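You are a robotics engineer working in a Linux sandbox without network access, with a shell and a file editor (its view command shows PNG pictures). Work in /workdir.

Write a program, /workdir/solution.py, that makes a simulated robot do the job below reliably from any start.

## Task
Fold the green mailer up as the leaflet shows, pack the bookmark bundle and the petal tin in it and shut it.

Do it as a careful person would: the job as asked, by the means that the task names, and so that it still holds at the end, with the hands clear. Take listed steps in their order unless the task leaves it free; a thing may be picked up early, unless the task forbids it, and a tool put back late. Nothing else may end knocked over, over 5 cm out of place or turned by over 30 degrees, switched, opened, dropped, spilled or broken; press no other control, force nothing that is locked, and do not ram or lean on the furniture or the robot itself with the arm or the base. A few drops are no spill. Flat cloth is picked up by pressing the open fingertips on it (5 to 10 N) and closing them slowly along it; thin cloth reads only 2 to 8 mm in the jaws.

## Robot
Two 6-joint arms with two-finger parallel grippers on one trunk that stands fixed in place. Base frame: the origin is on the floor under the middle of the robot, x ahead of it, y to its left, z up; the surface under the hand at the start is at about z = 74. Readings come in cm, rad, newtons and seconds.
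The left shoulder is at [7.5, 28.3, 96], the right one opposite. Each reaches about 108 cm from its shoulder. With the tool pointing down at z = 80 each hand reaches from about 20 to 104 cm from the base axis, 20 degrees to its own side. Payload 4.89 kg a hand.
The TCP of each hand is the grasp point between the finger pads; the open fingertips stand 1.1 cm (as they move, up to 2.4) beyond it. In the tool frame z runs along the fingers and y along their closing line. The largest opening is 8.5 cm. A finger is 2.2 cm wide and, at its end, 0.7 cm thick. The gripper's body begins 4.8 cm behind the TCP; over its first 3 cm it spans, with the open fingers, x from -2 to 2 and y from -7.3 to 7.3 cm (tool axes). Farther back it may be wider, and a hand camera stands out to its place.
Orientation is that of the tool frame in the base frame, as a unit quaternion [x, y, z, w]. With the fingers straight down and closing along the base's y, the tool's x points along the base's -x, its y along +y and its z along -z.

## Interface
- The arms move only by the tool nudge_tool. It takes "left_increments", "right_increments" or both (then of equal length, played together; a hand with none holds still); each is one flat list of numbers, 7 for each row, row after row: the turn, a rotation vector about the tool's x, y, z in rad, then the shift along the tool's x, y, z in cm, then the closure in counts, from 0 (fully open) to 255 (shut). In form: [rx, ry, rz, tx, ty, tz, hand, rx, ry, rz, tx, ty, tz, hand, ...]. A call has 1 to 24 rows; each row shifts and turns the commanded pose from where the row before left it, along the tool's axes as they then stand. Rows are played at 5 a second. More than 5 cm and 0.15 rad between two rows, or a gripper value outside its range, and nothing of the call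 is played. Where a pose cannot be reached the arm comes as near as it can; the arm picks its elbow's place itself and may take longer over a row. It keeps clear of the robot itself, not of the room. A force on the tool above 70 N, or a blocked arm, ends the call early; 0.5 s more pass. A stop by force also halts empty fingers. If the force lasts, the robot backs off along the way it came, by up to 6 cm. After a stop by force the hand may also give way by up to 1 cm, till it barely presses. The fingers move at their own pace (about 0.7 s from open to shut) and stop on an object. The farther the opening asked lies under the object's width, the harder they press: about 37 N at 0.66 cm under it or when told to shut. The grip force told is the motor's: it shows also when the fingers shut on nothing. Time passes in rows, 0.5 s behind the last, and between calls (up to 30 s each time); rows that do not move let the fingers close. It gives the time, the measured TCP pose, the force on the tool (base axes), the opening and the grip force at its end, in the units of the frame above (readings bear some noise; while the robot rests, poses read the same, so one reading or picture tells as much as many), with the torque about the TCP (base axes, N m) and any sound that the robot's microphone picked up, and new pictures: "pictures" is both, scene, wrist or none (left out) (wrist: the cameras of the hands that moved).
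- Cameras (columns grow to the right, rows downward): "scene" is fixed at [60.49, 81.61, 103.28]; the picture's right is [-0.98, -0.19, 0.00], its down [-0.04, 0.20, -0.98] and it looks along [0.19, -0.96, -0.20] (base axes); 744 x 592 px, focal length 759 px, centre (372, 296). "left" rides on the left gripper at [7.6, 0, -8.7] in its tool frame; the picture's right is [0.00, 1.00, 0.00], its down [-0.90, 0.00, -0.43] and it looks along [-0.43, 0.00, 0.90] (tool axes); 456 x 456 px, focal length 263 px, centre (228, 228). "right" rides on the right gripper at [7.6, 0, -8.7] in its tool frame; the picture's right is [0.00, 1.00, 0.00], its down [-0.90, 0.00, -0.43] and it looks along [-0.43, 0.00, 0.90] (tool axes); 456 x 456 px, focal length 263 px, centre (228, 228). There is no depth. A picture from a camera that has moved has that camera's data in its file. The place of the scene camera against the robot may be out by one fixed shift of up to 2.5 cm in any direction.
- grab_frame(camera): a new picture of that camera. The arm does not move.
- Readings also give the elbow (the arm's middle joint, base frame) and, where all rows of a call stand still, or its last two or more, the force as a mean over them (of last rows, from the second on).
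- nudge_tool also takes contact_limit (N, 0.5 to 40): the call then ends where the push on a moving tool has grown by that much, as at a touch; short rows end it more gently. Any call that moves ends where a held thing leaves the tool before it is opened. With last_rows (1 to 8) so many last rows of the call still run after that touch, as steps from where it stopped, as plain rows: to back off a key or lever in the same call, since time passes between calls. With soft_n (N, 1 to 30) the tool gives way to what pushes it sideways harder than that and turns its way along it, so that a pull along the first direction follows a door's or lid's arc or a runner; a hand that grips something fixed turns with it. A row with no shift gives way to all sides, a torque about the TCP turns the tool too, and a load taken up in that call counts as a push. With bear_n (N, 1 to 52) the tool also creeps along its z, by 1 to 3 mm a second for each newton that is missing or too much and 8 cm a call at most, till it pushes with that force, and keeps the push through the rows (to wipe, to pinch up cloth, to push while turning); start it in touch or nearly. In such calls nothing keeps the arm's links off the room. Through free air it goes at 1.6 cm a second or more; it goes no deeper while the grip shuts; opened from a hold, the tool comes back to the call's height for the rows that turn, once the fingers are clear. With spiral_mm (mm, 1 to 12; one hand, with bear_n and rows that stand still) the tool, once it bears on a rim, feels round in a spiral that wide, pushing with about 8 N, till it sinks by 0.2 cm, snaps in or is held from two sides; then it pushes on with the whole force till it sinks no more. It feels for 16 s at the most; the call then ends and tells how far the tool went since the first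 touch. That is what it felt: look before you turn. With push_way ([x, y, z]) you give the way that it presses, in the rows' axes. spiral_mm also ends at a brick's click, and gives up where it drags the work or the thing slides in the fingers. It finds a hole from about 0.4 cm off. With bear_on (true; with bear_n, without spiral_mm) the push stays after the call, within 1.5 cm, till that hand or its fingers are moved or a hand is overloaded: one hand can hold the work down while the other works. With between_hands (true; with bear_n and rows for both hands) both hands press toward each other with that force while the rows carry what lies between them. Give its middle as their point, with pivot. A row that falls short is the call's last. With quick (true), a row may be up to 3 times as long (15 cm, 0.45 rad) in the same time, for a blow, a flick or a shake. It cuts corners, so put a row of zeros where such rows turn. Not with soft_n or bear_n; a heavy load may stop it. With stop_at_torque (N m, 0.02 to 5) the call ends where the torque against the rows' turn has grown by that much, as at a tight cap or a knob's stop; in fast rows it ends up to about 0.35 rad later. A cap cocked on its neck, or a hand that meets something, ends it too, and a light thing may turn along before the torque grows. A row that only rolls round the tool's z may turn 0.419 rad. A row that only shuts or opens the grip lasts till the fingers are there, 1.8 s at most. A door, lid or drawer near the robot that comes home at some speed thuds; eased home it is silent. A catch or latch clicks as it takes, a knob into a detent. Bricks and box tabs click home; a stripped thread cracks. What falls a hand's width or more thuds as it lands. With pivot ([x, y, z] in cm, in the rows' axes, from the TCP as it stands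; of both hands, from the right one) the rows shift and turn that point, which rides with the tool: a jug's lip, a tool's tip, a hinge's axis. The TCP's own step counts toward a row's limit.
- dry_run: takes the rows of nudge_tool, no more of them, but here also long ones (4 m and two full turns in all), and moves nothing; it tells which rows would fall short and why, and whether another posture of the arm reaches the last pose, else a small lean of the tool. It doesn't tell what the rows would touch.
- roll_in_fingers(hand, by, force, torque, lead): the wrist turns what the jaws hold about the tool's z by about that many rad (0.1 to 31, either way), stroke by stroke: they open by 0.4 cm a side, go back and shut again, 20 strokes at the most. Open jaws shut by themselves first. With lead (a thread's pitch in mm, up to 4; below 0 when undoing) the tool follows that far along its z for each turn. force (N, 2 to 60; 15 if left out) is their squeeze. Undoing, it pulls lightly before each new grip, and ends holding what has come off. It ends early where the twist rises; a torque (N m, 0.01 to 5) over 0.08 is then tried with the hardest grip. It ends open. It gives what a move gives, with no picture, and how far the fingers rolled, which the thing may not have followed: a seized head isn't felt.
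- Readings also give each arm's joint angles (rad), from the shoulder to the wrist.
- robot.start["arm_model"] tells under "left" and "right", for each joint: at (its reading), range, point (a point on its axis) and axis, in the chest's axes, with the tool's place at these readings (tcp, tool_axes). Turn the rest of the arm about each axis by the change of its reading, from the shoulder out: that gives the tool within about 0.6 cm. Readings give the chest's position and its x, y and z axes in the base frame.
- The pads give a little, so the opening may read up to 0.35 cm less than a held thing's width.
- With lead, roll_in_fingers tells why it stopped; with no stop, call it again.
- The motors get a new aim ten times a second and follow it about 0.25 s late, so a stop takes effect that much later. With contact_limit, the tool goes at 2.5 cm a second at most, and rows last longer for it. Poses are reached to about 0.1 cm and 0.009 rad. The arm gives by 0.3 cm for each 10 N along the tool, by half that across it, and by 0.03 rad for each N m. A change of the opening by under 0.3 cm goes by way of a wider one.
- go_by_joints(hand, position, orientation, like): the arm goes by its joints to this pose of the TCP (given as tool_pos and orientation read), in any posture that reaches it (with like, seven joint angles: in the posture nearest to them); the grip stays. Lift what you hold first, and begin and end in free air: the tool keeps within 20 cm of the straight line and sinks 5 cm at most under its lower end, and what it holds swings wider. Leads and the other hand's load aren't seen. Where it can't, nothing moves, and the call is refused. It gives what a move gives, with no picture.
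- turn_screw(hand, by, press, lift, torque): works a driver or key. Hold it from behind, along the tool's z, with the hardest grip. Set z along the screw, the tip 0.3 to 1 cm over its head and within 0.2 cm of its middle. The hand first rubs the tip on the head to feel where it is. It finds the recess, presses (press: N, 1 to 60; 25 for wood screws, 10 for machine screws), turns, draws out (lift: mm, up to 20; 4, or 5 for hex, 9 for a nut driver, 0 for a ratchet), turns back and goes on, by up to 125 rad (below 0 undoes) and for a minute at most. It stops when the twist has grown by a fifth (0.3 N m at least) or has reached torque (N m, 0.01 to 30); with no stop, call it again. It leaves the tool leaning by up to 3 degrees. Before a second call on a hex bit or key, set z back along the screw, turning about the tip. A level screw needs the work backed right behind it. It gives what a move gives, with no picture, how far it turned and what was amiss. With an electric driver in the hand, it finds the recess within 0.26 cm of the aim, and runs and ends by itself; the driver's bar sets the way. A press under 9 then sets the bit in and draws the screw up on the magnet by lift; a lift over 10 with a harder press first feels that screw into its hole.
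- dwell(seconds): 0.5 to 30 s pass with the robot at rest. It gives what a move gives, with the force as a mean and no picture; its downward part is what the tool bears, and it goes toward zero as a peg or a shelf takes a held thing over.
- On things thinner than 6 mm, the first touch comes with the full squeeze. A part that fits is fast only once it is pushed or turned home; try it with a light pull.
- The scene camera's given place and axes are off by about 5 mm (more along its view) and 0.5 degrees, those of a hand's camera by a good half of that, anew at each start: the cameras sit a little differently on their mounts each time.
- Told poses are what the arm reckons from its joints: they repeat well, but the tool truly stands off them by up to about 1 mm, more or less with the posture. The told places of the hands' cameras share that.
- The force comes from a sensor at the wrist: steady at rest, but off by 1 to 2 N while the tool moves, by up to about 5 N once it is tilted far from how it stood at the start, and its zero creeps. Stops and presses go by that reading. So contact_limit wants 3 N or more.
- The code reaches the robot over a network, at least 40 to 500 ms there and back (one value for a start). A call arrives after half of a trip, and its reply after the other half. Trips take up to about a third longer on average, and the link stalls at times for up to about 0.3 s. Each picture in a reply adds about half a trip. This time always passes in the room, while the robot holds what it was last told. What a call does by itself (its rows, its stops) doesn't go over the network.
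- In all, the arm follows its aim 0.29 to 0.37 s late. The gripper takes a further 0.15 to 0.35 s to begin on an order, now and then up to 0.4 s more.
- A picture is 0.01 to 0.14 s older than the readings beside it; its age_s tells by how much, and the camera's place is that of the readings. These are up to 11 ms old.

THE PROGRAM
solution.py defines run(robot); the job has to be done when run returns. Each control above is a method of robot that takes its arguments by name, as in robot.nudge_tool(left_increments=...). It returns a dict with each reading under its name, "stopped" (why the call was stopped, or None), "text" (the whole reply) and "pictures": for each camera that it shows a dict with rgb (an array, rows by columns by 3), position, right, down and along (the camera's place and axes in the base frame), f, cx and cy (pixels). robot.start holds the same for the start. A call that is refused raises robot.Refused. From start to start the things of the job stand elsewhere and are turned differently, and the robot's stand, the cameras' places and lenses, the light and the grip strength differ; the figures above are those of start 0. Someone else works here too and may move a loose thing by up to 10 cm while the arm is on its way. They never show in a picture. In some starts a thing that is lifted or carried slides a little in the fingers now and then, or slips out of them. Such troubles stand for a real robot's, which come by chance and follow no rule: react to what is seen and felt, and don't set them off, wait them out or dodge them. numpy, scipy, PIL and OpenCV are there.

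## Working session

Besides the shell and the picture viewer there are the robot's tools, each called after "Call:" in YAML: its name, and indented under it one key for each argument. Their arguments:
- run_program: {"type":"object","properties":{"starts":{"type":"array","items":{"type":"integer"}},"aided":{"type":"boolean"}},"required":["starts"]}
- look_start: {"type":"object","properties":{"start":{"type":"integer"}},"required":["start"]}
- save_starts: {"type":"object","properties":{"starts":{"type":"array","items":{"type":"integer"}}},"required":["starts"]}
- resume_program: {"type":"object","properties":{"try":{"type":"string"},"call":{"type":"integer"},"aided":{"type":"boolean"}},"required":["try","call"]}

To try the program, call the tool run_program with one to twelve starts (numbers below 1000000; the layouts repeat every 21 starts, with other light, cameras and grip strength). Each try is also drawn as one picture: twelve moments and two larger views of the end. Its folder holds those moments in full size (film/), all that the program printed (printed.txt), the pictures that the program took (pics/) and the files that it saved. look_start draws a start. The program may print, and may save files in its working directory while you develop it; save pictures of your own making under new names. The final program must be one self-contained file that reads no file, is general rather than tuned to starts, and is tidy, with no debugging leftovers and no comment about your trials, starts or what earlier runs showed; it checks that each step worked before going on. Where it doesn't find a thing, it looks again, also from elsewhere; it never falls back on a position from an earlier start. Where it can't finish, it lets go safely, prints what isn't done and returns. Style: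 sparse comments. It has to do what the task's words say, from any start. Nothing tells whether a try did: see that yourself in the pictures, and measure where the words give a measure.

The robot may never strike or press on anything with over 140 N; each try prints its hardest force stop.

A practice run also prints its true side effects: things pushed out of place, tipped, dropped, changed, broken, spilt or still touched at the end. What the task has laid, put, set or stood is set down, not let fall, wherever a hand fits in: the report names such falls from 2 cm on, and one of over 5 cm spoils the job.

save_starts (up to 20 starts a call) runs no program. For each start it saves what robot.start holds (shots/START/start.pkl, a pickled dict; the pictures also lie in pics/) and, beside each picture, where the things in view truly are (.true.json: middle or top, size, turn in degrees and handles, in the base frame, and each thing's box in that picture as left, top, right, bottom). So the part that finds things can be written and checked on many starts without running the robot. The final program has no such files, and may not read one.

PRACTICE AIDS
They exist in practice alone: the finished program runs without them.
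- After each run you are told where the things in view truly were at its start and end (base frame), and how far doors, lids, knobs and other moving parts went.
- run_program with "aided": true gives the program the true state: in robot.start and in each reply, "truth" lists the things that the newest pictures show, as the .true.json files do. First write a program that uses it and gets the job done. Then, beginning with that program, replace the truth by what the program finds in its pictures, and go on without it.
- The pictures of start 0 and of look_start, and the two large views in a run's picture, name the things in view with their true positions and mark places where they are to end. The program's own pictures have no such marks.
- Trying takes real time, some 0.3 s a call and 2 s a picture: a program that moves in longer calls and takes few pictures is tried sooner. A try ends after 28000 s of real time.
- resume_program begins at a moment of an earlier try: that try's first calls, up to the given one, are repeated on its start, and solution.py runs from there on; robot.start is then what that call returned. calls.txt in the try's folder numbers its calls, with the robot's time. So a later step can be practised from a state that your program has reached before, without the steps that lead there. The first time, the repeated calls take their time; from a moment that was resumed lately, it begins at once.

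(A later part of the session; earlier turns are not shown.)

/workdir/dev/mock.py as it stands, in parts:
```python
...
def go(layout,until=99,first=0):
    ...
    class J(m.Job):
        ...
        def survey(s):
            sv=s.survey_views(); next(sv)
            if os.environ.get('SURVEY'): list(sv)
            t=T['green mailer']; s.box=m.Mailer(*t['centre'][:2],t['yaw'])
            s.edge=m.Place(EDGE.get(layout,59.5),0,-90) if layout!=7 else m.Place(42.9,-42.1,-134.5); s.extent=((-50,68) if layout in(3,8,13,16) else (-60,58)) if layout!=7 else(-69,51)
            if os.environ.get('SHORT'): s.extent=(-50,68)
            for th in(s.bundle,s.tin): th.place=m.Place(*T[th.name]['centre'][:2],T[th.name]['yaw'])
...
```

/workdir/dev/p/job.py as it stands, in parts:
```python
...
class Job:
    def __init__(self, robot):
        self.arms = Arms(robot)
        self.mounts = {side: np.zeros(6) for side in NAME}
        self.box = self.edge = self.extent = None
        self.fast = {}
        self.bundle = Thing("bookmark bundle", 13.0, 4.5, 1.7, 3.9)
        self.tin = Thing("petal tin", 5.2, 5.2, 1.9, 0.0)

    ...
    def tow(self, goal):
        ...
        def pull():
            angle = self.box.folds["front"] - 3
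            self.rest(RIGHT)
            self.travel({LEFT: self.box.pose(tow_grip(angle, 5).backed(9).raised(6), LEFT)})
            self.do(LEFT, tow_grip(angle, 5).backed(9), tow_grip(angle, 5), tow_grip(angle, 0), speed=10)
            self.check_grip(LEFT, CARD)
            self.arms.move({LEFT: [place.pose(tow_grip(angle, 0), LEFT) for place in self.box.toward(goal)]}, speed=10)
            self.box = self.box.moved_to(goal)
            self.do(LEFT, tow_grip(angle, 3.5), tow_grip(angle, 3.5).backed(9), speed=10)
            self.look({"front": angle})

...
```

```bash
cd /workdir/dev; sed -i 's/tow_grip(angle, 5)/tow_grip(angle, 3.4)/g; s/tow_grip(angle, 3.5)/tow_grip(angle, 3.4)/g' p/job.py; sed -i 's/layout in(3,8,13,16)/layout in(3,6,8,10,12,13,15,16,20)/' mock.py; ./mk final; (python3 mock.py 0 3 0 1 3 4 5 6 7 8 9 10 > ../tmp/m1 2>&1 & python3 mock.py 0 3 11 12 13 14 15 16 17 18 19 20 > ../tmp/m2 2>&1; wait); cat ../tmp/m1 ../tmp/m2 | grep -v "slide_blank:16.* card 0.[5-9]$" | sed 's/bookmark //; s/petal //; s/  */ /g; s/np.float64//' | tr '\n' ';' | sed 's/time [0-9]*;/\n/g' | cut -c1-420
```

```text
 carry bundle [74. 26.] [82. 40.]; blank [79. 5.] -137; blank [65. 6.] -90;layout 0 calls 26 
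 carry bundle [87. 32.] [88. 34.]; blank [86. 2.] 129; blank [74. 11.] 192; blank [67. 7.] -103; blank [65. 6.] -90;layout 1 calls 38 
 carry bundle [80. 24.] [88. 39.]; call 12 travel:6<views_of_box:2<bring_blank:2 l+r WALL -59.1; blank [ 80. -22.] 22; call 13 travel:6<slide_blank:14<bring_blank:6 l+r WALL -59.1; blank [73. 2.] -21; blank [65. 6.] -90;layout 3 calls 33 
 carry bundle [91. 27.] [91. 37.]; blank [71. -4.] -75; blank [65. 6.] -90;layout 4 calls 26 
 carry bundle [74. 38.] [80. 43.]; carry tin [ 73. -31.] [ 75. -33.]; blank [70. 6.] -74; blank [65. 6.] -90;layout 5 calls 36 
 carry bundle [85. 19.] [91. 37.]; blank [ 87. -10.] 126; blank [74. 11.] 190; blank [67. 7.] -103; blank [65. 6.] -90;layout 6 calls 39 
 draw (1, (173.23038047237605), 5); call 12 carry:4<set_aside:9<make_room:4 r WALL -81.0; call 13 carry:6<set_aside:9<make_room:4 r WALL -81.0; call 14 carry:11<set_aside:9<make_room:4 r WALL -81.0; carry bundle [ 91. -26.] [ 57. -72.]; call 16 travel:6<spot:8<make_room:5 r WALL -81.7; call 17 travel:6<views_of_box:2<bring_blank:2 l+r WALL -81.7; blank [ 68. -41.] -98; call 18 travel:6<slide_blank:14<bring_blank:6 l+
 carry bundle [81. 26.] [89. 33.]; blank [ 74. -10.] -124; blank [65. 6.] -90;layout 8 calls 26 
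 carry bundle [69. 30.] [82. 41.]; blank [77. 7.] -64; blank [65. 6.] -90;layout 9 calls 26 
 carry bundle [82. 33.] [86. 41.]; blank [78. 1.] -43; blank [70. 6.] -90;layout 10 calls 26 
 draw (-1, (-174.96068619083326), 3); carry bundle [90. 24.] [91. 34.]; blank [77. 3.] -117; blank [65. 6.] -90;layout 11 calls 31 
 carry bundle [81. 29.] [87. 41.]; blank [84. -5.] 123; blank [80. 11.] 176; blank [74. 8.] -121; blank [70. 6.] -90;layout 12 calls 38 
 carry bundle [73. 19.] [82. 39.]; blank [ 76. -12.] -50; blank [65. 6.] -90;layout 13 calls 27 
 carry bundle [93. 31.] [91. 37.]; carry tin [ 77. -24.] [ 78. -27.]; blank [76. 1.] -127; blank [65. 6.] -90;layout 14 calls 36 
 draw (-1, (176.43754541627985), 3); carry bundle [88. 17.] [91. 35.]; blank [ 75. -10.] -105; blank [65. 6.] -90;layout 15 calls 31 
 carry bundle [90. 27.] [90. 38.]; blank [80. -8.] 151; blank [80. 11.] 176; blank [76. 9.] -126; blank [70. 6.] -90;layout 16 calls 38 
 carry bundle [92. 28.] [91. 35.]; blank [74. 2.] -102; blank [65. 6.] -90;layout 17 calls 26 
 carry bundle [80. 32.] [83. 41.]; blank [73. 1.] -110; blank [65. 6.] -90;layout 18 calls 26 
 carry bundle [86. 28.] [91. 36.]; carry tin [ 73. -30.] [ 75. -33.]; blank [76. -3.] -74; blank [65. 6.] -90;layout 19 calls 36 
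 carry bundle [83. 24.] [91. 36.]; blank [77. -7.] -49; blank [65. 6.] -90;layout 20 calls 26 
```

```bash
cd /workdir/dev; ./mk "snap=('square_walls',)"
```

```text
(no output)
```

Call:
run_program:
  starts: [21,23,24,29,27,26]
  aided: true

```text
start 21: the program ran to its end; ended at 649 s after 265 calls; force stops 0; side effects: none; picture: runs/044_start21/film.png
truly, at the start (base frame, cm): green mailer middle [78.6, 5.4, 74.1], turned -137.0 degrees; bookmark bundle middle [74.5, 26.1, 74.8], turned -166.0 degrees; green mailer inside top [78.8, 5.1, 74.3], turned -137.0 degrees; petal tin middle [86.8, -25.2, 74.9], turned -115.0 degrees; green mailer right inner wall middle [64.8, -7.2, 74.1], turned to 0.0 degrees (shut 90.0, open 0.0); green mailer right wall top middle [67.2, -5.0, 74.1], turned to 0.0 degrees (shut 90.0, open 0.0); green mailer right outer wall middle [69.5, -2.9, 74.1], turned to -0.0 degrees (shut 90.0, open 0.0); green mailer front wall middle [72.8, 11.7, 74.1], turned to 0.0 degrees (shut 90.0, open 0.0); green mailer left front ear middle [81.3, 19.4, 74.1], turned to -0.0 degrees (shut 90.0, open 0.0); green mailer right front ear middle [64.4, 3.9, 74.1], turned to -0.0 degrees (shut 90.0, open 0.0); green mailer right back ear middle [75.8, -8.5, 74.1], turned to 0.0 degrees (shut 90.0, open 0.0); green mailer right lid wing middle [82.5, -14.1, 74.1], turned to 0.0 degrees (shut 90.0, open 0.0); green mailer left outer wall middle [87.6, 13.7, 74.1], turned to -0.0 degrees (shut 90.0, open 0.0); green mailer left wall top middle [90.0, 15.9, 74.1], turned to 0.0 degrees (shut 90.0, open 0.0); green mailer left inner wall middle [92.3, 18.0, 74.1], turned to 0.0 degrees (shut 90.0, open 0.0)
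truly, at the end (base frame, cm): green mailer middle [69.4, 6.1, 74.1], turned -89.0 degrees; bookmark bundle middle [69.4, 6.1, 75.1], turned 91.0 degrees; green mailer inside top [69.8, 6.1, 74.3], turned -89.0 degrees; petal tin middle [69.4, 6.1, 76.9], turned -108.0 degrees; green mailer right wall top middle [69.5, -2.9, 80.0], turned to 80.8 degrees (shut 90.0, open 0.0); green mailer right front ear middle [66.0, -3.0, 77.2], turned to 89.5 degrees (shut 90.0, open 0.0); green mailer right lid wing middle [73.4, -2.1, 85.6], turned to 90.5 degrees (shut 90.0, open 0.0); green mailer right inner wall middle [69.5, -2.6, 77.2], turned to 98.4 degrees (shut 90.0, open 0.0); green mailer right outer wall middle [69.5, -3.3, 77.1], turned to 89.6 degrees (shut 90.0, open 0.0); green mailer front wall middle [63.4, 6.0, 77.0], turned to 83.8 degrees (shut 90.0, open 0.0); green mailer right back ear middle [72.8, -2.9, 77.0], turned to 89.5 degrees (shut 90.0, open 0.0); green mailer lid middle [75.4, 6.2, 85.4], turned to 0.2 degrees (shut 90.0, open 0.0); green mailer tuck flap middle [74.1, 6.1, 92.9], turned to 39.9 degrees (shut 90.0, open 0.0); green mailer back wall middle [75.1, 6.2, 77.1], turned to 87.7 degrees (shut 90.0, open 0.0); green mailer left lid wing middle [73.2, 14.3, 85.6], turned to 90.3 degrees (shut 90.0, open 0.0); green mailer left wall top middle [69.2, 15.1, 80.0], turned to 81.1 degrees (shut 90.0, open 0.0)
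truly, parts that move: green mailer right inner wall turns from 90 (shut) to 0 (open) degrees: 0 at the start, 0 to 109 on the way, 98.4 at the end; green mailer right wall top turns from 90 (shut) to 0 (open) degrees: 0 at the start, 0 to 97.7 on the way, 80.8 at the end; green mailer right outer wall turns from 90 (shut) to 0 (open) degrees: -0 at the start, -0 to 90.3 on the way, 89.6 at the end; green mailer front wall turns from 90 (shut) to 0 (open) degrees: 0 at the start, -0.1 to 135.8 on the way, 83.8 at the end; green mailer left front ear turns from 90 (shut) to 0 (open) degrees: -0 at the start, -2.5 to 164 on the way, 89.4 at the end; green mailer right front ear turns from 90 (shut) to 0 (open) degrees: -0 at the start, -2.5 to 162.1 on the way, 89.5 at the end; green mailer right back ear turns from 90 (shut) to 0 (open) degrees: 0 at the start, -3.8 to 162.3 on the way, 89.5 at the end; green mailer right lid wing turns from 90 (shut) to 0 (open) degrees: 0 at the start, 0 to 172 on the way, 90.5 at the end

start 23: the program ran to its end; ended at 46 s after 27 calls; force stops 0; side effects: none; picture: runs/044_start23/film.png
truly, at the start (base frame, cm): green mailer middle [82.0, -6.5, 74.1], turned 145.0 degrees; bookmark bundle middle [100.7, 21.5, 74.8], turned -113.0 degrees; green mailer inside top [81.8, -6.8, 74.3], turned 145.0 degrees; petal tin middle [75.0, -39.1, 74.9], turned 134.0 degrees; green mailer tuck flap middle [67.7, -26.9, 74.1], turned to -0.0 degrees (shut 90.0, open 0.0); green mailer lid middle [72.3, -20.3, 74.1], turned to -0.0 degrees (shut 90.0, open 0.0); green mailer left lid wing middle [80.7, -26.4, 74.1], turned to 0.0 degrees (shut 90.0, open 0.0); green mailer right lid wing middle [63.8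, -14.5, 74.1], turned to 0.0 degrees (shut 90.0, open 0.0); green mailer back wall middle [77.1, -13.5, 74.1], turned to -0.0 degrees (shut 90.0, open 0.0); green mailer right inner wall middle [66.8, 4.2, 74.1], turned to 0.0 degrees (shut 90.0, open 0.0); green mailer left back ear middle [86.6, -20.0, 74.1], turned to 0.0 degrees (shut 90.0, open 0.0); green mailer right back ear middle [67.8, -6.8, 74.1], turned to 0.0 degrees (shut 90.0, open 0.0); green mailer right wall top middle [69.4, 2.4, 74.1], turned to 0.0 degrees (shut 90.0, open 0.0); green mailer right outer wall middle [72.0, 0.6, 74.1], turned to -0.0 degrees (shut 90.0, open 0.0); green mailer right front ear middle [77.5, 7.0, 74.1], turned to -0.0 degrees (shut 90.0, open 0.0); green mailer left outer wall middle [92.1, -13.5, 74.1], turned to -0.0 degrees (shut 90.0, open 0.0)
truly, at the end (base frame, cm): green mailer middle [82.0, -6.5, 74.1], turned 145.0 degrees; bookmark bundle middle [105.0, 27.2, 74.8], turned -111.0 degrees; green mailer inside top [81.8, -6.8, 74.3], turned 145.0 degrees; petal tin middle [75.0, -39.1, 74.9], turned 134.0 degrees; leaflet middle [118.9, -2.4, 87.3], turned -93.0 degrees; green mailer tuck flap middle [67.7, -26.9, 74.1], turned to -0.0 degrees (shut 90.0, open 0.0); green mailer front wall middle [86.9, 0.5, 74.1], turned to 0.0 degrees (shut 90.0, open 0.0); green mailer right lid wing middle [63.8, -14.5, 74.1], turned to 0.0 degrees (shut 90.0, open 0.0); green mailer right front ear middle [77.5, 7.0, 74.1], turned to -0.0 degrees (shut 90.0, open 0.0); green mailer lid middle [72.3, -20.3, 74.1], turned to -0.0 degrees (shut 90.0, open 0.0); green mailer right back ear middle [67.8, -6.8, 74.1], turned to 0.0 degrees (shut 90.0, open 0.0); green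 mailer left lid wing middle [80.7, -26.4, 74.1], turned to 0.0 degrees (shut 90.0, open 0.0); green mailer left outer wall middle [92.1, -13.5, 74.1], turned to -0.0 degrees (shut 90.0, open 0.0)
truly, parts that move: green mailer tuck flap turns from 90 (shut) to 0 (open) degrees: -0 at the start, -0 to -0 on the way, -0 at the end; green mailer lid turns from 90 (shut) to 0 (open) degrees: -0 at the start, -0 to -0 on the way, -0 at the end; green mailer left lid wing turns from 90 (shut) to 0 (open) degrees: 0 at the start, 0 to 0 on the way, 0 at the end; green mailer right lid wing turns from 90 (shut) to 0 (open) degrees: 0 at the start, 0 to 0 on the way, 0 at the end; green mailer back wall turns from 90 (shut) to 0 (open) degrees: -0 at the start, -0 to -0 on the way, -0 at the end; green mailer right inner wall turns from 90 (shut) to 0 (open) degrees: 0 at the start, 0 to 0 on the way, 0 at the end; green mailer left back ear turns from 90 (shut) to 0 (open) degrees: 0 at the start, 0 to 0 on the way, 0 at the end; green mailer right back ear turns from 90 (shut) to 0 (open) degrees: 0 at the start, 0 to 0 on the way, 0 at the end

start 24: the program ran to its end; ended at 645 s after 245 calls; force stops 0; side effects: none; picture: runs/044_start24/film.png
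truly, at the start (base frame, cm): green mailer middle [80.2, -22.5, 74.1], turned 22.0 degrees; bookmark bundle middle [79.6, 24.1, 74.8], turned 62.0 degrees; green mailer inside top [80.1, -22.1, 74.3], turned 22.0 degrees; petal tin middle [75.2, -43.4, 74.9], turned 10.0 degrees; green mailer left inner wall middle [63.0, -29.6, 74.1], turned to 0.0 degrees (shut 90.0, open 0.0); green mailer left wall top middle [65.9, -28.4, 74.1], turned to 0.0 degrees (shut 90.0, open 0.0); green mailer tuck flap middle [70.8, 0.6, 74.1], turned to -0.0 degrees (shut 90.0, open 0.0); green mailer left outer wall middle [68.9, -27.1, 74.1], turned to -0.0 degrees (shut 90.0, open 0.0); green mailer left front ear middle [72.8, -34.6, 74.1], turned to -0.0 degrees (shut 90.0, open 0.0); green mailer left lid wing middle [64.2, -10.7, 74.1], turned to 0.0 degrees (shut 90.0, open 0.0); green mailer left back ear middle [66.4, -19.1, 74.1], turned to 0.0 degrees (shut 90.0, open 0.0); green mailer lid middle [73.8, -6.8, 74.1], turned to -0.0 degrees (shut 90.0, open 0.0); green mailer right lid wing middle [83.3, -2.8, 74.1], turned to 0.0 degrees (shut 90.0, open 0.0)
truly, at the end (base frame, cm): green mailer middle [68.8, 6.4, 74.1], turned -89.0 degrees; bookmark bundle middle [68.8, 6.3, 75.1], turned -89.0 degrees; green mailer inside top [69.2, 6.4, 74.3], turned -89.0 degrees; petal tin middle [68.9, 6.4, 76.9], turned 43.0 degrees; green mailer right wall top middle [69.0, -2.7, 80.0], turned to 81.3 degrees (shut 90.0, open 0.0); green mailer right front ear middle [65.6, -2.7, 77.1], turned to 89.5 degrees (shut 90.0, open 0.0); green mailer right lid wing middle [73.0, -1.9, 85.6], turned to 87.1 degrees (shut 90.0, open 0.0); green mailer right inner wall middle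 [69.0, -2.3, 77.2], turned to 97.9 degrees (shut 90.0, open 0.0); green mailer right outer wall middle [69.0, -3.0, 77.1], turned to 89.5 degrees (shut 90.0, open 0.0); green mailer front wall middle [62.9, 6.3, 77.0], turned to 85.2 degrees (shut 90.0, open 0.0); green mailer right back ear middle [72.3, -2.6, 77.0], turned to 89.5 degrees (shut 90.0, open 0.0); green mailer lid middle [75.0, 6.5, 85.4], turned to 0.8 degrees (shut 90.0, open 0.0); green mailer tuck flap middle [73.6, 6.4, 92.9], turned to 40.0 degrees (shut 90.0, open 0.0); green mailer back wall middle [74.6, 6.5, 77.1], turned to 87.0 degrees (shut 90.0, open 0.0); green mailer left wall top middle [68.7, 15.4, 80.0], turned to 77.2 degrees (shut 90.0, open 0.0); green mailer left lid wing middle [72.7, 14.7, 85.6], turned to 88.9 degrees (shut 90.0, open 0.0)
truly, parts that move: green mailer left inner wall turns from 90 (shut) to 0 (open) degrees: 0 at the start, 0 to 111.1 on the way, 101.9 at the end; green mailer left wall top turns from 90 (shut) to 0 (open) degrees: 0 at the start, 0 to 97.7 on the way, 77.2 at the end; green mailer tuck flap turns from 90 (shut) to 0 (open) degrees: -0 at the start, -0.6 to 80.7 on the way, 40 at the end; green mailer left outer wall turns from 90 (shut) to 0 (open) degrees: -0 at the start, -0.8 to 90.3 on the way, 89.6 at the end; green mailer left front ear turns from 90 (shut) to 0 (open) degrees: -0 at the start, -2.1 to 163.4 on the way, 89.5 at the end; green mailer left lid wing turns from 90 (shut) to 0 (open) degrees: 0 at the start, 0 to 169.1 on the way, 88.9 at the end; green mailer left back ear turns from 90 (shut) to 0 (open) degrees: 0 at the start, -3.5 to 163.7 on the way, 89.5 at the end; green mailer lid turns from 90 (shut) to 0 (open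) degrees: -0 at the start, -4.8 to 6.1 on the way, 0.8 at the end

start 29: the program ran to its end; ended at 471 s after 180 calls; force stops 0; side effects: gift mailer right side is still touched; gift mailer right inner is still touched; picture: runs/044_start29/film.png
truly, at the start (base frame, cm): green mailer middle [73.6, -9.5, 74.1], turned -124.0 degrees; bookmark bundle middle [81.2, 25.7, 74.8], turned -36.0 degrees; green mailer inside top [73.9, -9.7, 74.3], turned -124.0 degrees; petal tin middle [67.9, -37.8, 74.9], turned 56.0 degrees; green mailer right inner wall middle [63.2, -25.1, 74.1], turned to 0.0 degrees (shut 90.0, open 0.0); green mailer right wall top middle [65.0, -22.4, 74.1], turned to 0.0 degrees (shut 90.0, open 0.0); green mailer right outer wall middle [66.8, -19.7, 74.1], turned to -0.0 degrees (shut 90.0, open 0.0); green mailer right front ear middle [60.2, -14.4, 74.1], turned to -0.0 degrees (shut 90.0, open 0.0); green mailer right back ear middle [74.2, -23.7, 74.1], turned to 0.0 degrees (shut 90.0, open 0.0); green mailer left front ear middle [72.9, 4.7, 74.1], turned to -0.0 degrees (shut 90.0, open 0.0); green mailer front wall middle [66.5, -4.8, 74.1], turned to 0.0 degrees (shut 90.0, open 0.0); green mailer right lid wing middle [82.1, -27.5, 74.1], turned to 0.0 degrees (shut 90.0, open 0.0); green mailer back wall middle [80.7, -14.2, 74.1], turned to -0.0 degrees (shut 90.0, open 0.0); green mailer left wall top middle [82.1, 3.4, 74.1], turned to 0.0 degrees (shut 90.0, open 0.0); green mailer left inner wall middle [83.9, 6.1, 74.1], turned to 0.0 degrees (shut 90.0, open 0.0); green mailer left outer wall middle [80.3, 0.7, 74.1], turned to -0.0 degrees (shut 90.0, open 0.0)
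truly, at the end (base frame, cm): green mailer middle [54.6, 1.1, 108.2], turned -46.0 degrees; bookmark bundle middle [87.2, 34.3, 74.8], turned -36.0 degrees; green mailer inside top [54.9, 1.4, 108.5], turned -46.0 degrees; petal tin middle [67.9, -37.8, 74.9], turned 56.0 degrees; green mailer right wall top middle [59.5, -6.4, 114.2], turned to 58.0 degrees (shut 90.0, open 0.0); green mailer right front ear middle [57.7, -8.3, 110.4], turned to 90.0 degrees (shut 90.0, open 0.0); green mailer right inner wall middle [59.9, -5.7, 111.6], turned to 120.8 degrees (shut 90.0, open 0.0); green mailer right outer wall middle [60.4, -6.1, 111.3], turned to 90.5 degrees (shut 90.0, open 0.0); green mailer front wall middle [49.8, -3.4, 109.3], turned to 81.3 degrees (shut 90.0, open 0.0); green mailer right lid wing middle [64.1, -3.6, 121.3], turned to 0.1 degrees (shut 90.0, open 0.0); green mailer left lid wing middle [50.1, 11.5, 120.8], turned to -7.4 degrees (shut 90.0, open 0.0); green mailer left back ear middle [50.1, 9.7, 112.0], turned to 84.8 degrees (shut 90.0, open 0.0); green mailer back wall middle [58.2, 4.7, 112.7], turned to 81.6 degrees (shut 90.0, open 0.0); green mailer lid middle [57.0, 3.8, 120.9], turned to 3.1 degrees (shut 90.0, open 0.0); green mailer left outer wall middle [46.4, 8.9, 110.0], turned to 47.5 degrees (shut 90.0, open 0.0); green mailer left wall top middle [44.4, 9.9, 112.3], turned to 35.5 degrees (shut 90.0, open 0.0)
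truly, parts that move: green mailer right inner wall turns from 90 (shut) to 0 (open) degrees: 0 at the start, 0 to 124 on the way, 120.8 at the end; green mailer right wall top turns from 90 (shut) to 0 (open) degrees: 0 at the start, 0 to 60.6 on the way, 58 at the end; green mailer right outer wall turns from 90 (shut) to 0 (open) degrees: -0 at the start, -0 to 90.5 on the way, 90.5 at the end; green mailer right front ear turns from 90 (shut) to 0 (open) degrees: -0 at the start, -1.7 to 167.3 on the way, 90 at the end; green mailer right back ear turns from 90 (shut) to 0 (open) degrees: 0 at the start, -2.5 to 160 on the way, 90 at the end; green mailer left front ear turns from 90 (shut) to 0 (open) degrees: -0 at the start, -1.7 to 165.3 on the way, 84.5 at the end; green mailer front wall turns from 90 (shut) to 0 (open) degrees: 0 at the start, -0.1 to 135.3 on the way, 81.3 at the end; green mailer right lid wing turns from 90 (shut) to 0 (open) degrees: 0 at the start, 0 to 0.1 on the way, 0.1 at the end

start 27: the program ran to its end; ended at 605 s after 248 calls; force stops 0; side effects: none; picture: runs/044_start27/film.png
truly, at the start (base frame, cm): green mailer middle [86.9, -10.1, 74.1], turned 126.0 degrees; bookmark bundle middle [84.9, 19.0, 74.8], turned -160.0 degrees; green mailer inside top [86.6, -10.3, 74.3], turned 126.0 degrees; petal tin middle [77.1, -38.5, 74.9], turned -7.0 degrees; green mailer tuck flap middle [66.6, -24.7, 74.1], turned to -0.0 degrees (shut 90.0, open 0.0); green mailer right inner wall middle [76.0, 5.1, 74.1], turned to 0.0 degrees (shut 90.0, open 0.0); green mailer right wall top middle [77.9, 2.5, 74.1], turned to 0.0 degrees (shut 90.0, open 0.0); green mailer lid middle [73.1, -20.0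, 74.1], turned to -0.0 degrees (shut 90.0, open 0.0); green mailer left lid wing middle [79.1, -28.4, 74.1], turned to 0.0 degrees (shut 90.0, open 0.0); green mailer right lid wing middle [67.0, -11.6, 74.1], turned to 0.0 degrees (shut 90.0, open 0.0); green mailer right outer wall middle [79.8, -0.2, 74.1], turned to -0.0 degrees (shut 90.0, open 0.0); green mailer right front ear middle [87.1, 4.1, 74.1], turned to -0.0 degrees (shut 90.0, open 0.0); green mailer right back ear middle [73.4, -5.7, 74.1], turned to 0.0 degrees (shut 90.0, open 0.0); green mailer back wall middle [80.0, -15.1, 74.1], turned to -0.0 degrees (shut 90.0, open 0.0); green mailer left back ear middle [86.8, -24.3, 74.1], turned to 0.0 degrees (shut 90.0, open 0.0)
truly, at the end (base frame, cm): green mailer middle [70.3, 5.9, 74.1], turned -88.0 degrees; bookmark bundle middle [70.3, 5.9, 75.1], turned 92.0 degrees; green mailer inside top [70.7, 5.9, 74.3], turned -88.0 degrees; petal tin middle [70.4, 5.8, 76.9], turned 22.0 degrees; green mailer right wall top middle [70.6, -3.1, 80.0], turned to 80.6 degrees (shut 90.0, open 0.0); green mailer right front ear middle [67.2, -3.2, 77.1], turned to 89.5 degrees (shut 90.0, open 0.0); green mailer right lid wing middle [74.5, -2.2, 85.6], turned to 88.2 degrees (shut 90.0, open 0.0); green mailer right inner wall middle [70.6, -2.7, 77.2], turned to 98.6 degrees (shut 90.0, open 0.0); green mailer right outer wall middle [70.6, -3.4, 77.1], turned to 89.6 degrees (shut 90.0, open 0.0); green mailer front wall middle [64.5, 5.7, 77.0], turned to 85.4 degrees (shut 90.0, open 0.0); green mailer right back ear middle [73.9, -3.0, 77.0], turned to 89.5 degrees (shut 90.0, open 0.0); green mailer lid middle [76.4, 6.1, 85.4], turned to 1.0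 degrees (shut 90.0, open 0.0); green mailer tuck flap middle [75.0, 6.0, 92.9], turned to 39.3 degrees (shut 90.0, open 0.0); green mailer back wall middle [76.1, 6.1, 77.1], turned to 87.3 degrees (shut 90.0, open 0.0); green mailer left lid wing middle [74.1, 14.3, 85.6], turned to 88.6 degrees (shut 90.0, open 0.0); green mailer left wall top middle [70.1, 14.9, 80.0], turned to 81.1 degrees (shut 90.0, open 0.0)
truly, parts that move: green mailer tuck flap turns from 90 (shut) to 0 (open) degrees: -0 at the start, -0.4 to 79.9 on the way, 39.3 at the end; green mailer right inner wall turns from 90 (shut) to 0 (open) degrees: 0 at the start, 0 to 108.8 on the way, 98.6 at the end; green mailer right wall top turns from 90 (shut) to 0 (open) degrees: 0 at the start, -0.1 to 98.1 on the way, 80.6 at the end; green mailer lid turns from 90 (shut) to 0 (open) degrees: -0 at the start, -4.8 to 6.2 on the way, 1 at the end; green mailer left lid wing turns from 90 (shut) to 0 (open) degrees: 0 at the start, 0 to 170.2 on the way, 88.6 at the end; green mailer right lid wing turns from 90 (shut) to 0 (open) degrees: 0 at the start, 0 to 169.9 on the way, 88.2 at the end; green mailer right outer wall turns from 90 (shut) to 0 (open) degrees: -0 at the start, -0.2 to 90.3 on the way, 89.6 at the end; green mailer right front ear turns from 90 (shut) to 0 (open) degrees: -0 at the start, -4.1 to 166.8 on the way, 89.5 at the end

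start 26: the program ran to its end; ended at 611 s after 242 calls; force stops 0; side effects: none; picture: runs/044_start26/film.png
truly, at the start (base frame, cm): green mailer middle [70.3, 6.1, 74.1], turned -74.0 degrees; bookmark bundle middle [74.0, 38.2, 74.8], turned 67.0 degrees; green mailer inside top [70.7, 6.2, 74.3], turned -74.0 degrees; petal tin middle [73.2, -31.2, 74.9], turned 110.0 degrees; green mailer right inner wall middle [75.4, -11.9, 74.1], turned to 0.0 degrees (shut 90.0, open 0.0); green mailer right front ear middle [65.4, -7.3, 74.1], turned to -0.0 degrees (shut 90.0, open 0.0); green mailer left inner wall middle [65.2, 24.0, 74.1], turned to 0.0 degrees (shut 90.0, open 0.0); green mailer left wall top middle [66.1, 21.0, 74.1], turned to 0.0 degrees (shut 90.0, open 0.0); green mailer right wall top middle [74.6, -8.8, 74.1], turned to 0.0 degrees (shut 90.0, open 0.0); green mailer left outer wall middle [67.0, 17.9, 74.1], turned to -0.0 degrees (shut 90.0, open 0.0); green mailer left front ear middle [59.1, 14.8, 74.1], turned to -0.0 degrees (shut 90.0, open 0.0); green mailer right outer wall middle [73.7, -5.7, 74.1], turned to -0.0 degrees (shut 90.0, open 0.0); green mailer left back ear middle [75.3, 19.4, 74.1], turned to 0.0 degrees (shut 90.0, open 0.0); green mailer right back ear middle [81.6, -2.7, 74.1], turned to 0.0 degrees (shut 90.0, open 0.0); green mailer front wall middle [62.1, 3.8, 74.1], turned to 0.0 degrees (shut 90.0, open 0.0); green mailer left lid wing middle [83.9, 20.7, 74.1], turned to 0.0 degrees (shut 90.0, open 0.0)
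truly, at the end (base frame, cm): green mailer middle [69.8, 5.9, 74.1], turned -90.0 degrees; bookmark bundle middle [69.9, 6.0, 75.1], turned -89.0 degrees; green mailer inside top [70.2, 5.9, 74.3], turned -90.0 degrees; petal tin middle [69.8, 5.8, 76.9], turned 130.0 degrees; green mailer right wall top middle [69.9, -3.2, 80.0], turned to 80.4 degrees (shut 90.0, open 0.0); green mailer right front ear middle [66.5, -3.2, 77.1], turned to 89.5 degrees (shut 90.0, open 0.0); green mailer right lid wing middle [73.8, -2.3, 85.6], turned to 88.9 degrees (shut 90.0, open 0.0); green mailer right inner wall middle [69.9, -2.8, 77.2], turned to 98.8 degrees (shut 90.0, open 0.0); green mailer right outer wall middle [69.9, -3.5, 77.1], turned to 89.6 degrees (shut 90.0, open 0.0); green mailer front wall middle [63.9, 5.8, 77.0], turned to 84.9 degrees (shut 90.0, open 0.0); green mailer right back ear middle [73.1, -3.1, 77.0], turned to 89.5 degrees (shut 90.0, open 0.0); green mailer lid middle [75.8, 5.9, 85.4], turned to 0.6 degrees (shut 90.0, open 0.0); green mailer tuck flap middle [74.4, 5.9, 92.9], turned to 39.9 degrees (shut 90.0, open 0.0); green mailer back wall middle [75.6, 5.9, 77.1], turned to 87.8 degrees (shut 90.0, open 0.0); green mailer left lid wing middle [73.7, 14.2, 85.6], turned to 87.8 degrees (shut 90.0, open 0.0); green mailer left wall top middle [69.7, 14.9, 80.0], turned to 81.2 degrees (shut 90.0, open 0.0)
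truly, parts that move: green mailer right inner wall turns from 90 (shut) to 0 (open) degrees: 0 at the start, 0 to 108.6 on the way, 98.8 at the end; green mailer right front ear turns from 90 (shut) to 0 (open) degrees: -0 at the start, -1.1 to 163.9 on the way, 89.5 at the end; green mailer left inner wall turns from 90 (shut) to 0 (open) degrees: 0 at the start, 0 to 109.4 on the way, 98 at the end; green mailer left wall top turns from 90 (shut) to 0 (open) degrees: 0 at the start, 0 to 97.3 on the way, 81.2 at the end; green mailer right wall top turns from 90 (shut) to 0 (open) degrees: 0 at the start, 0 to 98 on the way, 80.4 at the end; green mailer left outer wall turns from 90 (shut) to 0 (open) degrees: -0 at the start, -0 to 90.3 on the way, 89.5 at the end; green mailer left front ear turns from 90 (shut) to 0 (open) degrees: -0 at the start, -1.1 to 163.5 on the way, 89.5 at the end; green mailer right outer wall turns from 90 (shut) to 0 (open) degrees: -0 at the start, -0 to 90.3 on the way, 89.6 at the end
```

```bash
cd /workdir/dev; ./logs 044 . 200 | grep -v "square_walls [0-9]\| pull M\| push_front M\| push_back M\| push_ears M\|calibrated"
```

```text
== 044_start21
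#6 10s spot bundle [74.54 26.11] 195 err [0.04 0.01] 1
#15 28s spot bundle [82.04 39.95] 194 err [0.14 -0.05] 0
#18 31s blank M 78.6 5.4 -137 | err -0.01 -0.07 -0.4 
#22 43s cage (([16., -8]), 0) (([-16., 8]), 1) to [65.5 6] -90
#25 46s blank M 66.1 5.7 -90 | err -0.03 0.00 -0.0 
#139 345s SETBACK the grip missed check_grip:2<grab_front:3<square_walls:17<roll_open_sides:8 g 1.37 0.32
#143 350s insist M 70.6 5.8 -86 F=73 Rfe=83 Rbe=84 Lfe=85 Lbe=83 B=65 | err -0.02 0.11 -0.4 L+3 Rfe+3 B-3
#180 414s square_walls M 70.7 5.8 -86 F=86 B=86 Rfe=83 Lfe=88 Lbe=88 | err -0.08 0.27 -0.5 Lfe+3
 #202 NOTE heard: click, click
#210 486s roll_open_sides M 71.3 6.0 -86 Ro=90 Rt=80 Ri=100 L-ok B=85 | err 0.06 0.26 -0.3 
#221 525s spot bundle [81.99 40.03] 194 err [0.09 0.03] 0
#232 550s pack M 69.2 6.1 -89 Ro=90 Rt=80 Ri=100 Lfe=89 Lbe=90 L-ok B=85 | err 0.05 0.17 -0.1 Rw+3
#235 559s spot al tin [86.84 -25.18] 0 err [0.04 0.02] 0
#245 581s pack M 69.2 6.1 -89 Ro=90 Rt=80 Ri=100 Lfe=89 L-ok B=85 | err 0.06 0.18 -0.1 Rw+3
 #250 NOTE heard: click, click
#265 649s push_lid_flaps est 69.4 6.0 -89 F=83 B=89 T=41 Rbe=90 Rw=87 R-ok Lbe=90 Lw=88 L-ok
#265 649s TROUBLE Refused('row 2 steps farther than a row can; nothing moved') _answer:53 < call:67 < g:1356 < play:213 < move:223 < travel:849 < views:867 < views_of_box:878 < look:884 < look:1405 < 
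== 044_start23
#9 16s spot bundle [100.32 21.58] 247 err [-0.38 0.08] 0
#9 16s draw_near -1 -178.41308803749004 11
#24 40s spot bundle [104.58 27.19] 249 err [-0.42 -0.01] 0
#24 40s draw_near -1 -173.5184984676985 14
 #26 NOTE left hand out of reach, approached as far as the arm can: row 3 (row 3: joint 3 at its end (1 is at the shoulder); short by 1.0 cm and 0.0 rad)
 #27 NOTE left hand out of reach, approached as far as the arm can: row 1 (row 1: joint 3 at its end (1 is at the shoulder); short by 2.2 cm and 0.0 rad)
#27 46s TROUBLE Setback('out of reach') move:227 < draw_near:944 < draw_near:1411 < pick:955 < set_aside:992 < make_room:1006 < run:1429
== 044_start24
#6 11s spot bundle [79.58 24.21] 63 err [-0.02 0.11] 1
#15 35s spot bundle [86.4 39.24] 63 err [0 0.04] 0
#18 39s blank M 80.2 -22.5 22 | err 0.12 0.13 0.2 
#23 57s cage (([-16., -8]), 0) (([11., 23]), 0) to [72.8 1.63] -21
#26 61s blank M 72.5 1.2 -22 | err 0.12 0.08 -0.1 
#31 77s cage (([16., -8]), 0) (([-10., 24]), 0) to [64.98 5.99] -90
#34 81s blank M 65.2 5.8 -90 | err -0.11 0.04 -0.3 
#154 395s square_walls M 68.7 6.2 -90 F=86 B=89 Rfe=86 Lfe=89 Lbe=89 | err -0.13 -0.02 0.4 
 #178 NOTE heard: click, click
#182 466s roll_open_sides M 68.9 6.3 -89 R-ok Lo=90 Lt=70 Li=108 B=88 | err -0.06 0.10 -0.5 Lt+11 Li-10
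#185 482s spot bundle [86.42 39.23] 63 err [0.02 0.03] 0
 #189 NOTE stopped in row 12 (left hand): the held thing left the tool
#194 500s pack M 68.9 6.3 -89 F=86 R-ok Lo=90 Lt=70 Li=108 B=88 | err -0.07 0.10 -0.5 Lt+11 Li-10
#200 514s spot bundle [82.85 37.14] 38 err [-0.05 0.04] 0
#211 541s pack M 68.6 6.3 -89 F=85 R-ok Lo=90 Lt=70 Li=108 B=87 | err -0.03 0.12 -0.2 Lt+11 Li-10
#214 553s spot al tin [75.24 -43.4] 0 err [0.04 0] 0
#225 577s pack M 68.6 6.3 -89 R-ok Lo=90 Lt=70 Li=108 B=87 | err -0.07 0.12 -0.2 Lt+11 Li-10
#245 645s push_lid_flaps est 68.7 6.4 -89 F=85 B=89 T=41 Rbe=90 Rw=87 R-ok Lbe=90 Lw=88 L-ok
#245 645s TROUBLE Refused('row 2 steps farther than a row can; nothing moved') _answer:53 < call:67 < g:1356 < play:213 < move:223 < travel:849 < views:867 < views_of_box:878 < look:884 < look:1405 < 
== 044_start26
#6 10s spot bundle [74.45 38.22] 68 err [0.45 0.02] 1
#16 26s spot bundle [70.77 46.9] 68 err [0.47 0.1] 0
#25 43s spot bundle [72.46 50.52] 68 err [0.46 0.12] 0
#28 48s spot al tin [73.37 -31.17] 0 err [0.17 0.03] 0
#37 64s spot al tin [74.65 -32.4] 0 err [0.25 0] 0
#40 67s blank M 70.3 6.1 -74 | err -0.11 0.13 -0.2 
#44 77s cage (([16., -8]), 0) (([-10., 24]), 0) to [65.33 6.02] -90
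#47 82s blank M 65.4 5.9 -90 | err -0.20 0.06 -0.4 
#167 395s square_walls M 69.4 6.2 -90 F=86 B=90 Rfe=85 Lfe=89 Lbe=89 | err 0.06 -0.07 -0.1 Lbe+3
 #187 NOTE heard: click, click
 #191 NOTE heard: click, click
#195 463s roll_open_sides M 69.9 6.1 -90 R-ok L-ok B=88 | err 0.10 0.02 0.5 
#198 478s spot bundle [72 50.42] 68 err [0 0.02] 0
#209 507s pack M 69.7 6.1 -90 F=85 R-ok L-ok B=87 | err 0.09 0.03 0.7 
#212 520s spot al tin [74.49 -32.46] 0 err [0.09 -0.06] 0
#222 542s pack M 69.7 6.1 -90 R-ok L-ok B=87 | err 0.07 0.06 0.5 
#242 611s push_lid_flaps est 69.8 6.0 -89 F=85 B=89 T=41 Rbe=90 Rw=87 R-ok Lbe=90 Lw=88 L-ok
#242 611s TROUBLE Refused('row 2 steps farther than a row can; nothing moved') _answer:53 < call:67 < g:1356 < play:213 < move:223 < travel:849 < views:867 < views_of_box:878 < look:884 < look:1405 < 
== 044_start27
#6 9s spot bundle [85.14 18.97] 199 err [0.24 -0.03] -1
#16 25s spot bundle [89.74 17.96] 199 err [0.24 -0.04] 0
#25 45s spot bundle [90.67 36.98] 199 err [0.37 0.08] 0
#28 49s blank M 86.9 -10.1 126 | err -0.45 -0.29 -0.8 
#34 68s cage (([-11., 23]), 0) (([17., -8]), 0) to [74.33 10.71] 187
#37 70s blank M 74.2 10.6 -173 | err -0.31 0.18 -0.0 
#42 85s cage (([11., 23]), 0) (([-16., -8]), 0) to [67.78 7.41] -107
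#45 88s blank M 68.6 6.6 -110 | err -0.16 0.77 -0.2 
#49 99s cage (([16., -8]), 0) (([-16., 8]), 0) to [65.44 5.95] -89
#52 101s blank M 65.6 5.7 -91 | err 0.09 0.85 0.3 
#172 398s square_walls M 69.8 5.9 -89 F=86 B=90 Rfe=86 Lfe=89 Lbe=88 | err -0.02 0.19 0.2 Lfe+5 Lbe+3
 #193 NOTE heard: click, click
 #197 NOTE heard: click, click
#201 467s roll_open_sides M 70.4 6.0 -88 R-ok L-ok B=87 | err 0.04 0.08 -0.3 
#204 481s spot bundle [90.44 36.84] 199 err [0.14 -0.06] 0
#215 506s pack M 70.0 6.0 -88 R-ok L-ok B=86 | err 0.07 0.20 -0.1 
#218 517s spot al tin [77.1 -38.46] 0 err [0 0.04] 0
#228 539s pack M 70.0 6.0 -88 R-ok L-ok B=86 | err 0.08 0.16 -0.1 
#248 605s push_lid_flaps est 70.2 5.9 -88 F=85 B=89 T=41 Rbe=90 Rw=87 R-ok Lbe=90 Lw=88 L-ok
#248 605s TROUBLE Refused('row 2 steps farther than a row can; nothing moved') _answer:53 < call:67 < g:1356 < play:213 < move:223 < travel:849 < views:867 < views_of_box:878 < look:884 < look:1405 < 
== 044_start29
#6 10s spot bundle [81.43 25.44] 324 err [0.23 -0.26] 0
#15 29s spot bundle [87.45 34.1] 324 err [0.25 -0.2] 0
#18 33s blank M 73.6 -9.5 -124 | err 0.30 0.02 0.5 
#22 45s cage (([16., -8]), 0) (([-16., 8]), 1) to [65.28 5.94] -89
#25 48s blank M 66.0 8.2 -90 | err 0.25 -0.15 -0.0 
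#145 348s square_walls M 69.3 6.0 -88 F=84 B=92 Rfe=87 Lbe=90 | err 0.01 -0.09 -0.2 
 #160 NOTE stopped in row 24 (left hand): the held thing left the tool
 #168 NOTE stopped in row 16 (right hand): the held thing left the tool
#180 471s roll_open_sides M 54.6 1.1 34.1 -46 t16 | F=81 B=82 L=3 Rbe=90 Ro=90 Rt=58 Ri=121 Lbe=85 Lw=-7 Lo=48 | err -4.43 14.75 -42.2 F+5 B+4 L-3 Rt+23 Ri-23 Lbe+5 Lw+8 Lo+42
#180 471s TROUBLE Trouble("the mailer can't be made out") look:890 < look:1405 < roll_open_sides:1226 < insist:816 < roll_sides:1233 < run:1429
```

```bash
cd /workdir/dev; for s in 21 29 27; do ./logs 044_start$s "square_walls [0-9]" 220 | sed -E 's/square_walls //; s/^#[0-9]+ [0-9]+s //; s/ g8.5[0-9]//' | head -14; done
```

```text
== 044_start21
2 r F[-1 0 0] l* F[1 0 1] g4.96 M 69.7 6.2 -90 F=73 B=57 Rfe=84 Rbe=84 Lfe=85 Lbe=83
2 r F[0 0 0] l* F[1 1 2] g0.29 M 69.7 6.2 -91 F=73 B=57 Rfe=84 Rbe=84 Lfe=85 Lbe=83
3 r* F[0 -1 -1] g8.47 l* F[1 1 11] g0.29 M 69.9 6.2 -91 F=92 B=57 Rfe=84 Rbe=84 Lfe=85 Lbe=83
5 r* F[1 1 0] l F[-1 0 11] g0.32 M 69.8 6.2 -91 F=92 B=87 Rfe=84 Rbe=84 Lfe=85 Lbe=83
8 r* F[2 2 3] l F[-1 1 9] g0.32 M 69.8 6.2 -91 F=92 B=87 Rfe=84 Rbe=84 Lfe=85 Lbe=83
8 r* F[1 0 11] l F[0 2 9] g0.32 M 69.8 6.2 -91 F=92 B=86 Rfe=84 Rbe=84 Lfe=85 Lbe=83
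11 r F[1 2 10] l* F[0 1 0] g3.00 M 69.7 6.2 -91 F=92 B=86 Rfe=84 Rbe=84 Lfe=85 Lbe=83
12 r F[1 1 10] l* F[0 0 1] g2.60 M 69.7 6.2 -91 F=92 B=86 Rfe=84 Rbe=84 Lfe=85 Lbe=83
13 r F[0 2 10] l* F[0 -3 12] g2.60 M 69.7 6.2 -91 F=92 B=86 Rfe=84 Rbe=84 Lfe=85 Lbe=83
14 r F[0 2 10] l* F[-1 -3 13] g0.44 M 69.7 6.2 -91 F=92 B=86 Rfe=84 Rbe=84 Lfe=86 Lbe=86
15 r* F[0 -1 -1] g8.47 l F[2 -2 13] g0.29 M 69.6 6.1 -92 F=74 B=68 Rbe=84 Lfe=88 Lbe=88
17 r* F[0 0 1] g5.00 l F[2 -2 14] g0.29 M 69.6 6.1 -92 F=74 B=68 Rfe=83 Rbe=84 Lfe=88 Lbe=88
17 r* F[3 -2 1] g1.37 l F[-3 3 14] g0.32 M 70.6 6.3 0.1 -87 t1 | F=76 B=68 Rfe=83 Rbe=84 Lfe=88 Lbe=89
== 044_start29
2 r F[0 0 1] l* F[-1 0 -1] g4.95 M 69.3 6.0 -88 F=73 B=58 Rfe=87 Rbe=83 Lfe=86 Lbe=86
2 r F[0 0 0] l* F[0 0 -1] g0.29 M 69.4 6.0 -88 F=74 B=58 Rfe=87 Rbe=83 Lfe=86 Lbe=86
3 r* F[1 -1 4] l* F[-1 -2 10] g0.33 M 69.5 6.0 -88 F=92 B=58 Rfe=87 Rbe=83 Lfe=86 Lbe=86
5 r* F[2 1 3] l F[-3 -3 9] g0.33 M 69.5 6.0 -88 F=92 B=92 Rfe=87 Rbe=83 Lfe=86 Lbe=86
8 r* F[2 3 8] l F[-2 -2 9] g0.33 M 69.5 6.0 -88 F=92 B=92 Rfe=87 Rbe=83 Lfe=86 Lbe=86
8 r* F[2 4 15] l F[-2 -2 10] g0.33 M 69.5 6.0 -88 F=92 B=92 Rfe=87 Rbe=83 Lfe=86 Lbe=86
11 r F[2 3 14] l* F[-1 0 -1] g2.99 M 69.3 6.0 -88 F=92 B=91 Rfe=88 Rbe=83 Lfe=86 Lbe=86
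12 r F[0 2 15] l* F[2 -1 -1] g2.60 M 69.3 6.0 -88 F=92 B=91 Rfe=88 Rbe=83 Lfe=86 Lbe=86
13 r F[1 2 15] l* F[-1 -5 15] g2.64 M 69.3 6.0 -88 B=91 Rfe=88 Rbe=83 Lfe=86 Lbe=86
14 r F[1 2 15] l* F[2 -2 14] g0.33 M 69.3 6.0 -88 B=92 Rfe=88 Rbe=83 Lbe=90
15 r* F[1 -1 3] l F[2 -1 13] g0.33 M 69.3 6.0 -88 F=92 B=92 Rbe=83 Lbe=90
17 r* F[0 0 1] g4.99 l F[2 -1 14] g0.33 M 69.3 6.0 -88 F=91 B=92 Rfe=87 Rbe=83 Lbe=90
17 r* F[0 2 1] g0.29 l F[2 -2 15] g0.33 M 69.3 6.0 -88 F=92 B=92 Rfe=87 Rbe=83 Lbe=90
== 044_start27
2 r F[-1 0 0] l* F[0 -2 -1] g5.04 M 69.8 6.0 -89 F=74 B=57 Rfe=86 Rbe=84 Lfe=86 Lbe=84
2 r F[-1 0 1] l* F[0 -1 -1] g0.29 M 69.8 6.0 -89 F=74 B=57 Rfe=86 Rbe=84 Lfe=86 Lbe=84
3 r* F[0 -1 1] l* F[0 -3 10] g0.29 M 69.9 6.0 -89 F=92 B=57 Rfe=86 Rbe=84 Lfe=86 Lbe=84
5 r* F[2 1 1] l F[-1 -2 9] g0.32 M 69.8 6.0 -89 F=92 B=89 Rfe=86 Rbe=84 Lfe=86 Lbe=84
8 r* F[1 1 6] l F[0 -1 9] g0.32 M 69.8 6.0 -89 F=92 B=90 Rfe=86 Rbe=84 Lfe=86 Lbe=84
8 r* F[1 -1 13] l F[0 -1 9] g0.32 M 69.8 6.0 -89 F=92 B=90 Rfe=86 Rbe=84 Lfe=86 Lbe=84
11 r F[2 -1 13] l* F[-1 0 -1] g2.99 M 69.8 6.0 -89 F=92 B=90 Rfe=86 Rbe=84 Lfe=86 Lbe=84
12 r F[1 -1 14] l* F[0 -2 -1] g2.59 M 69.8 6.0 -89 F=92 B=90 Rfe=86 Rbe=84 Lfe=86 Lbe=84
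13 r F[1 0 13] l* F[-1 -4 10] g2.59 M 69.8 6.0 -89 B=90 Rfe=86 Rbe=84 Lfe=86 Lbe=84
14 r F[1 1 13] l* F[-2 -2 11] g0.36 M 69.8 6.0 -89 B=90 Rfe=86 Rbe=84 Lfe=88 Lbe=88
15 r* F[1 -1 2] l F[-1 -2 11] g0.32 M 69.9 6.0 -89 F=92 B=90 Rbe=84 Lfe=88 Lbe=88
17 r* F[0 0 0] g4.93 l F[0 -2 11] g0.32 M 69.9 6.0 -89 F=92 B=90 Rfe=86 Rbe=84 Lfe=88 Lbe=88
17 r* F[0 3 0] g0.29 l F[0 -3 11] g0.32 M 69.8 5.9 -89 F=92 B=90 Rfe=86 Rbe=84 Lfe=88 Lbe=88
```

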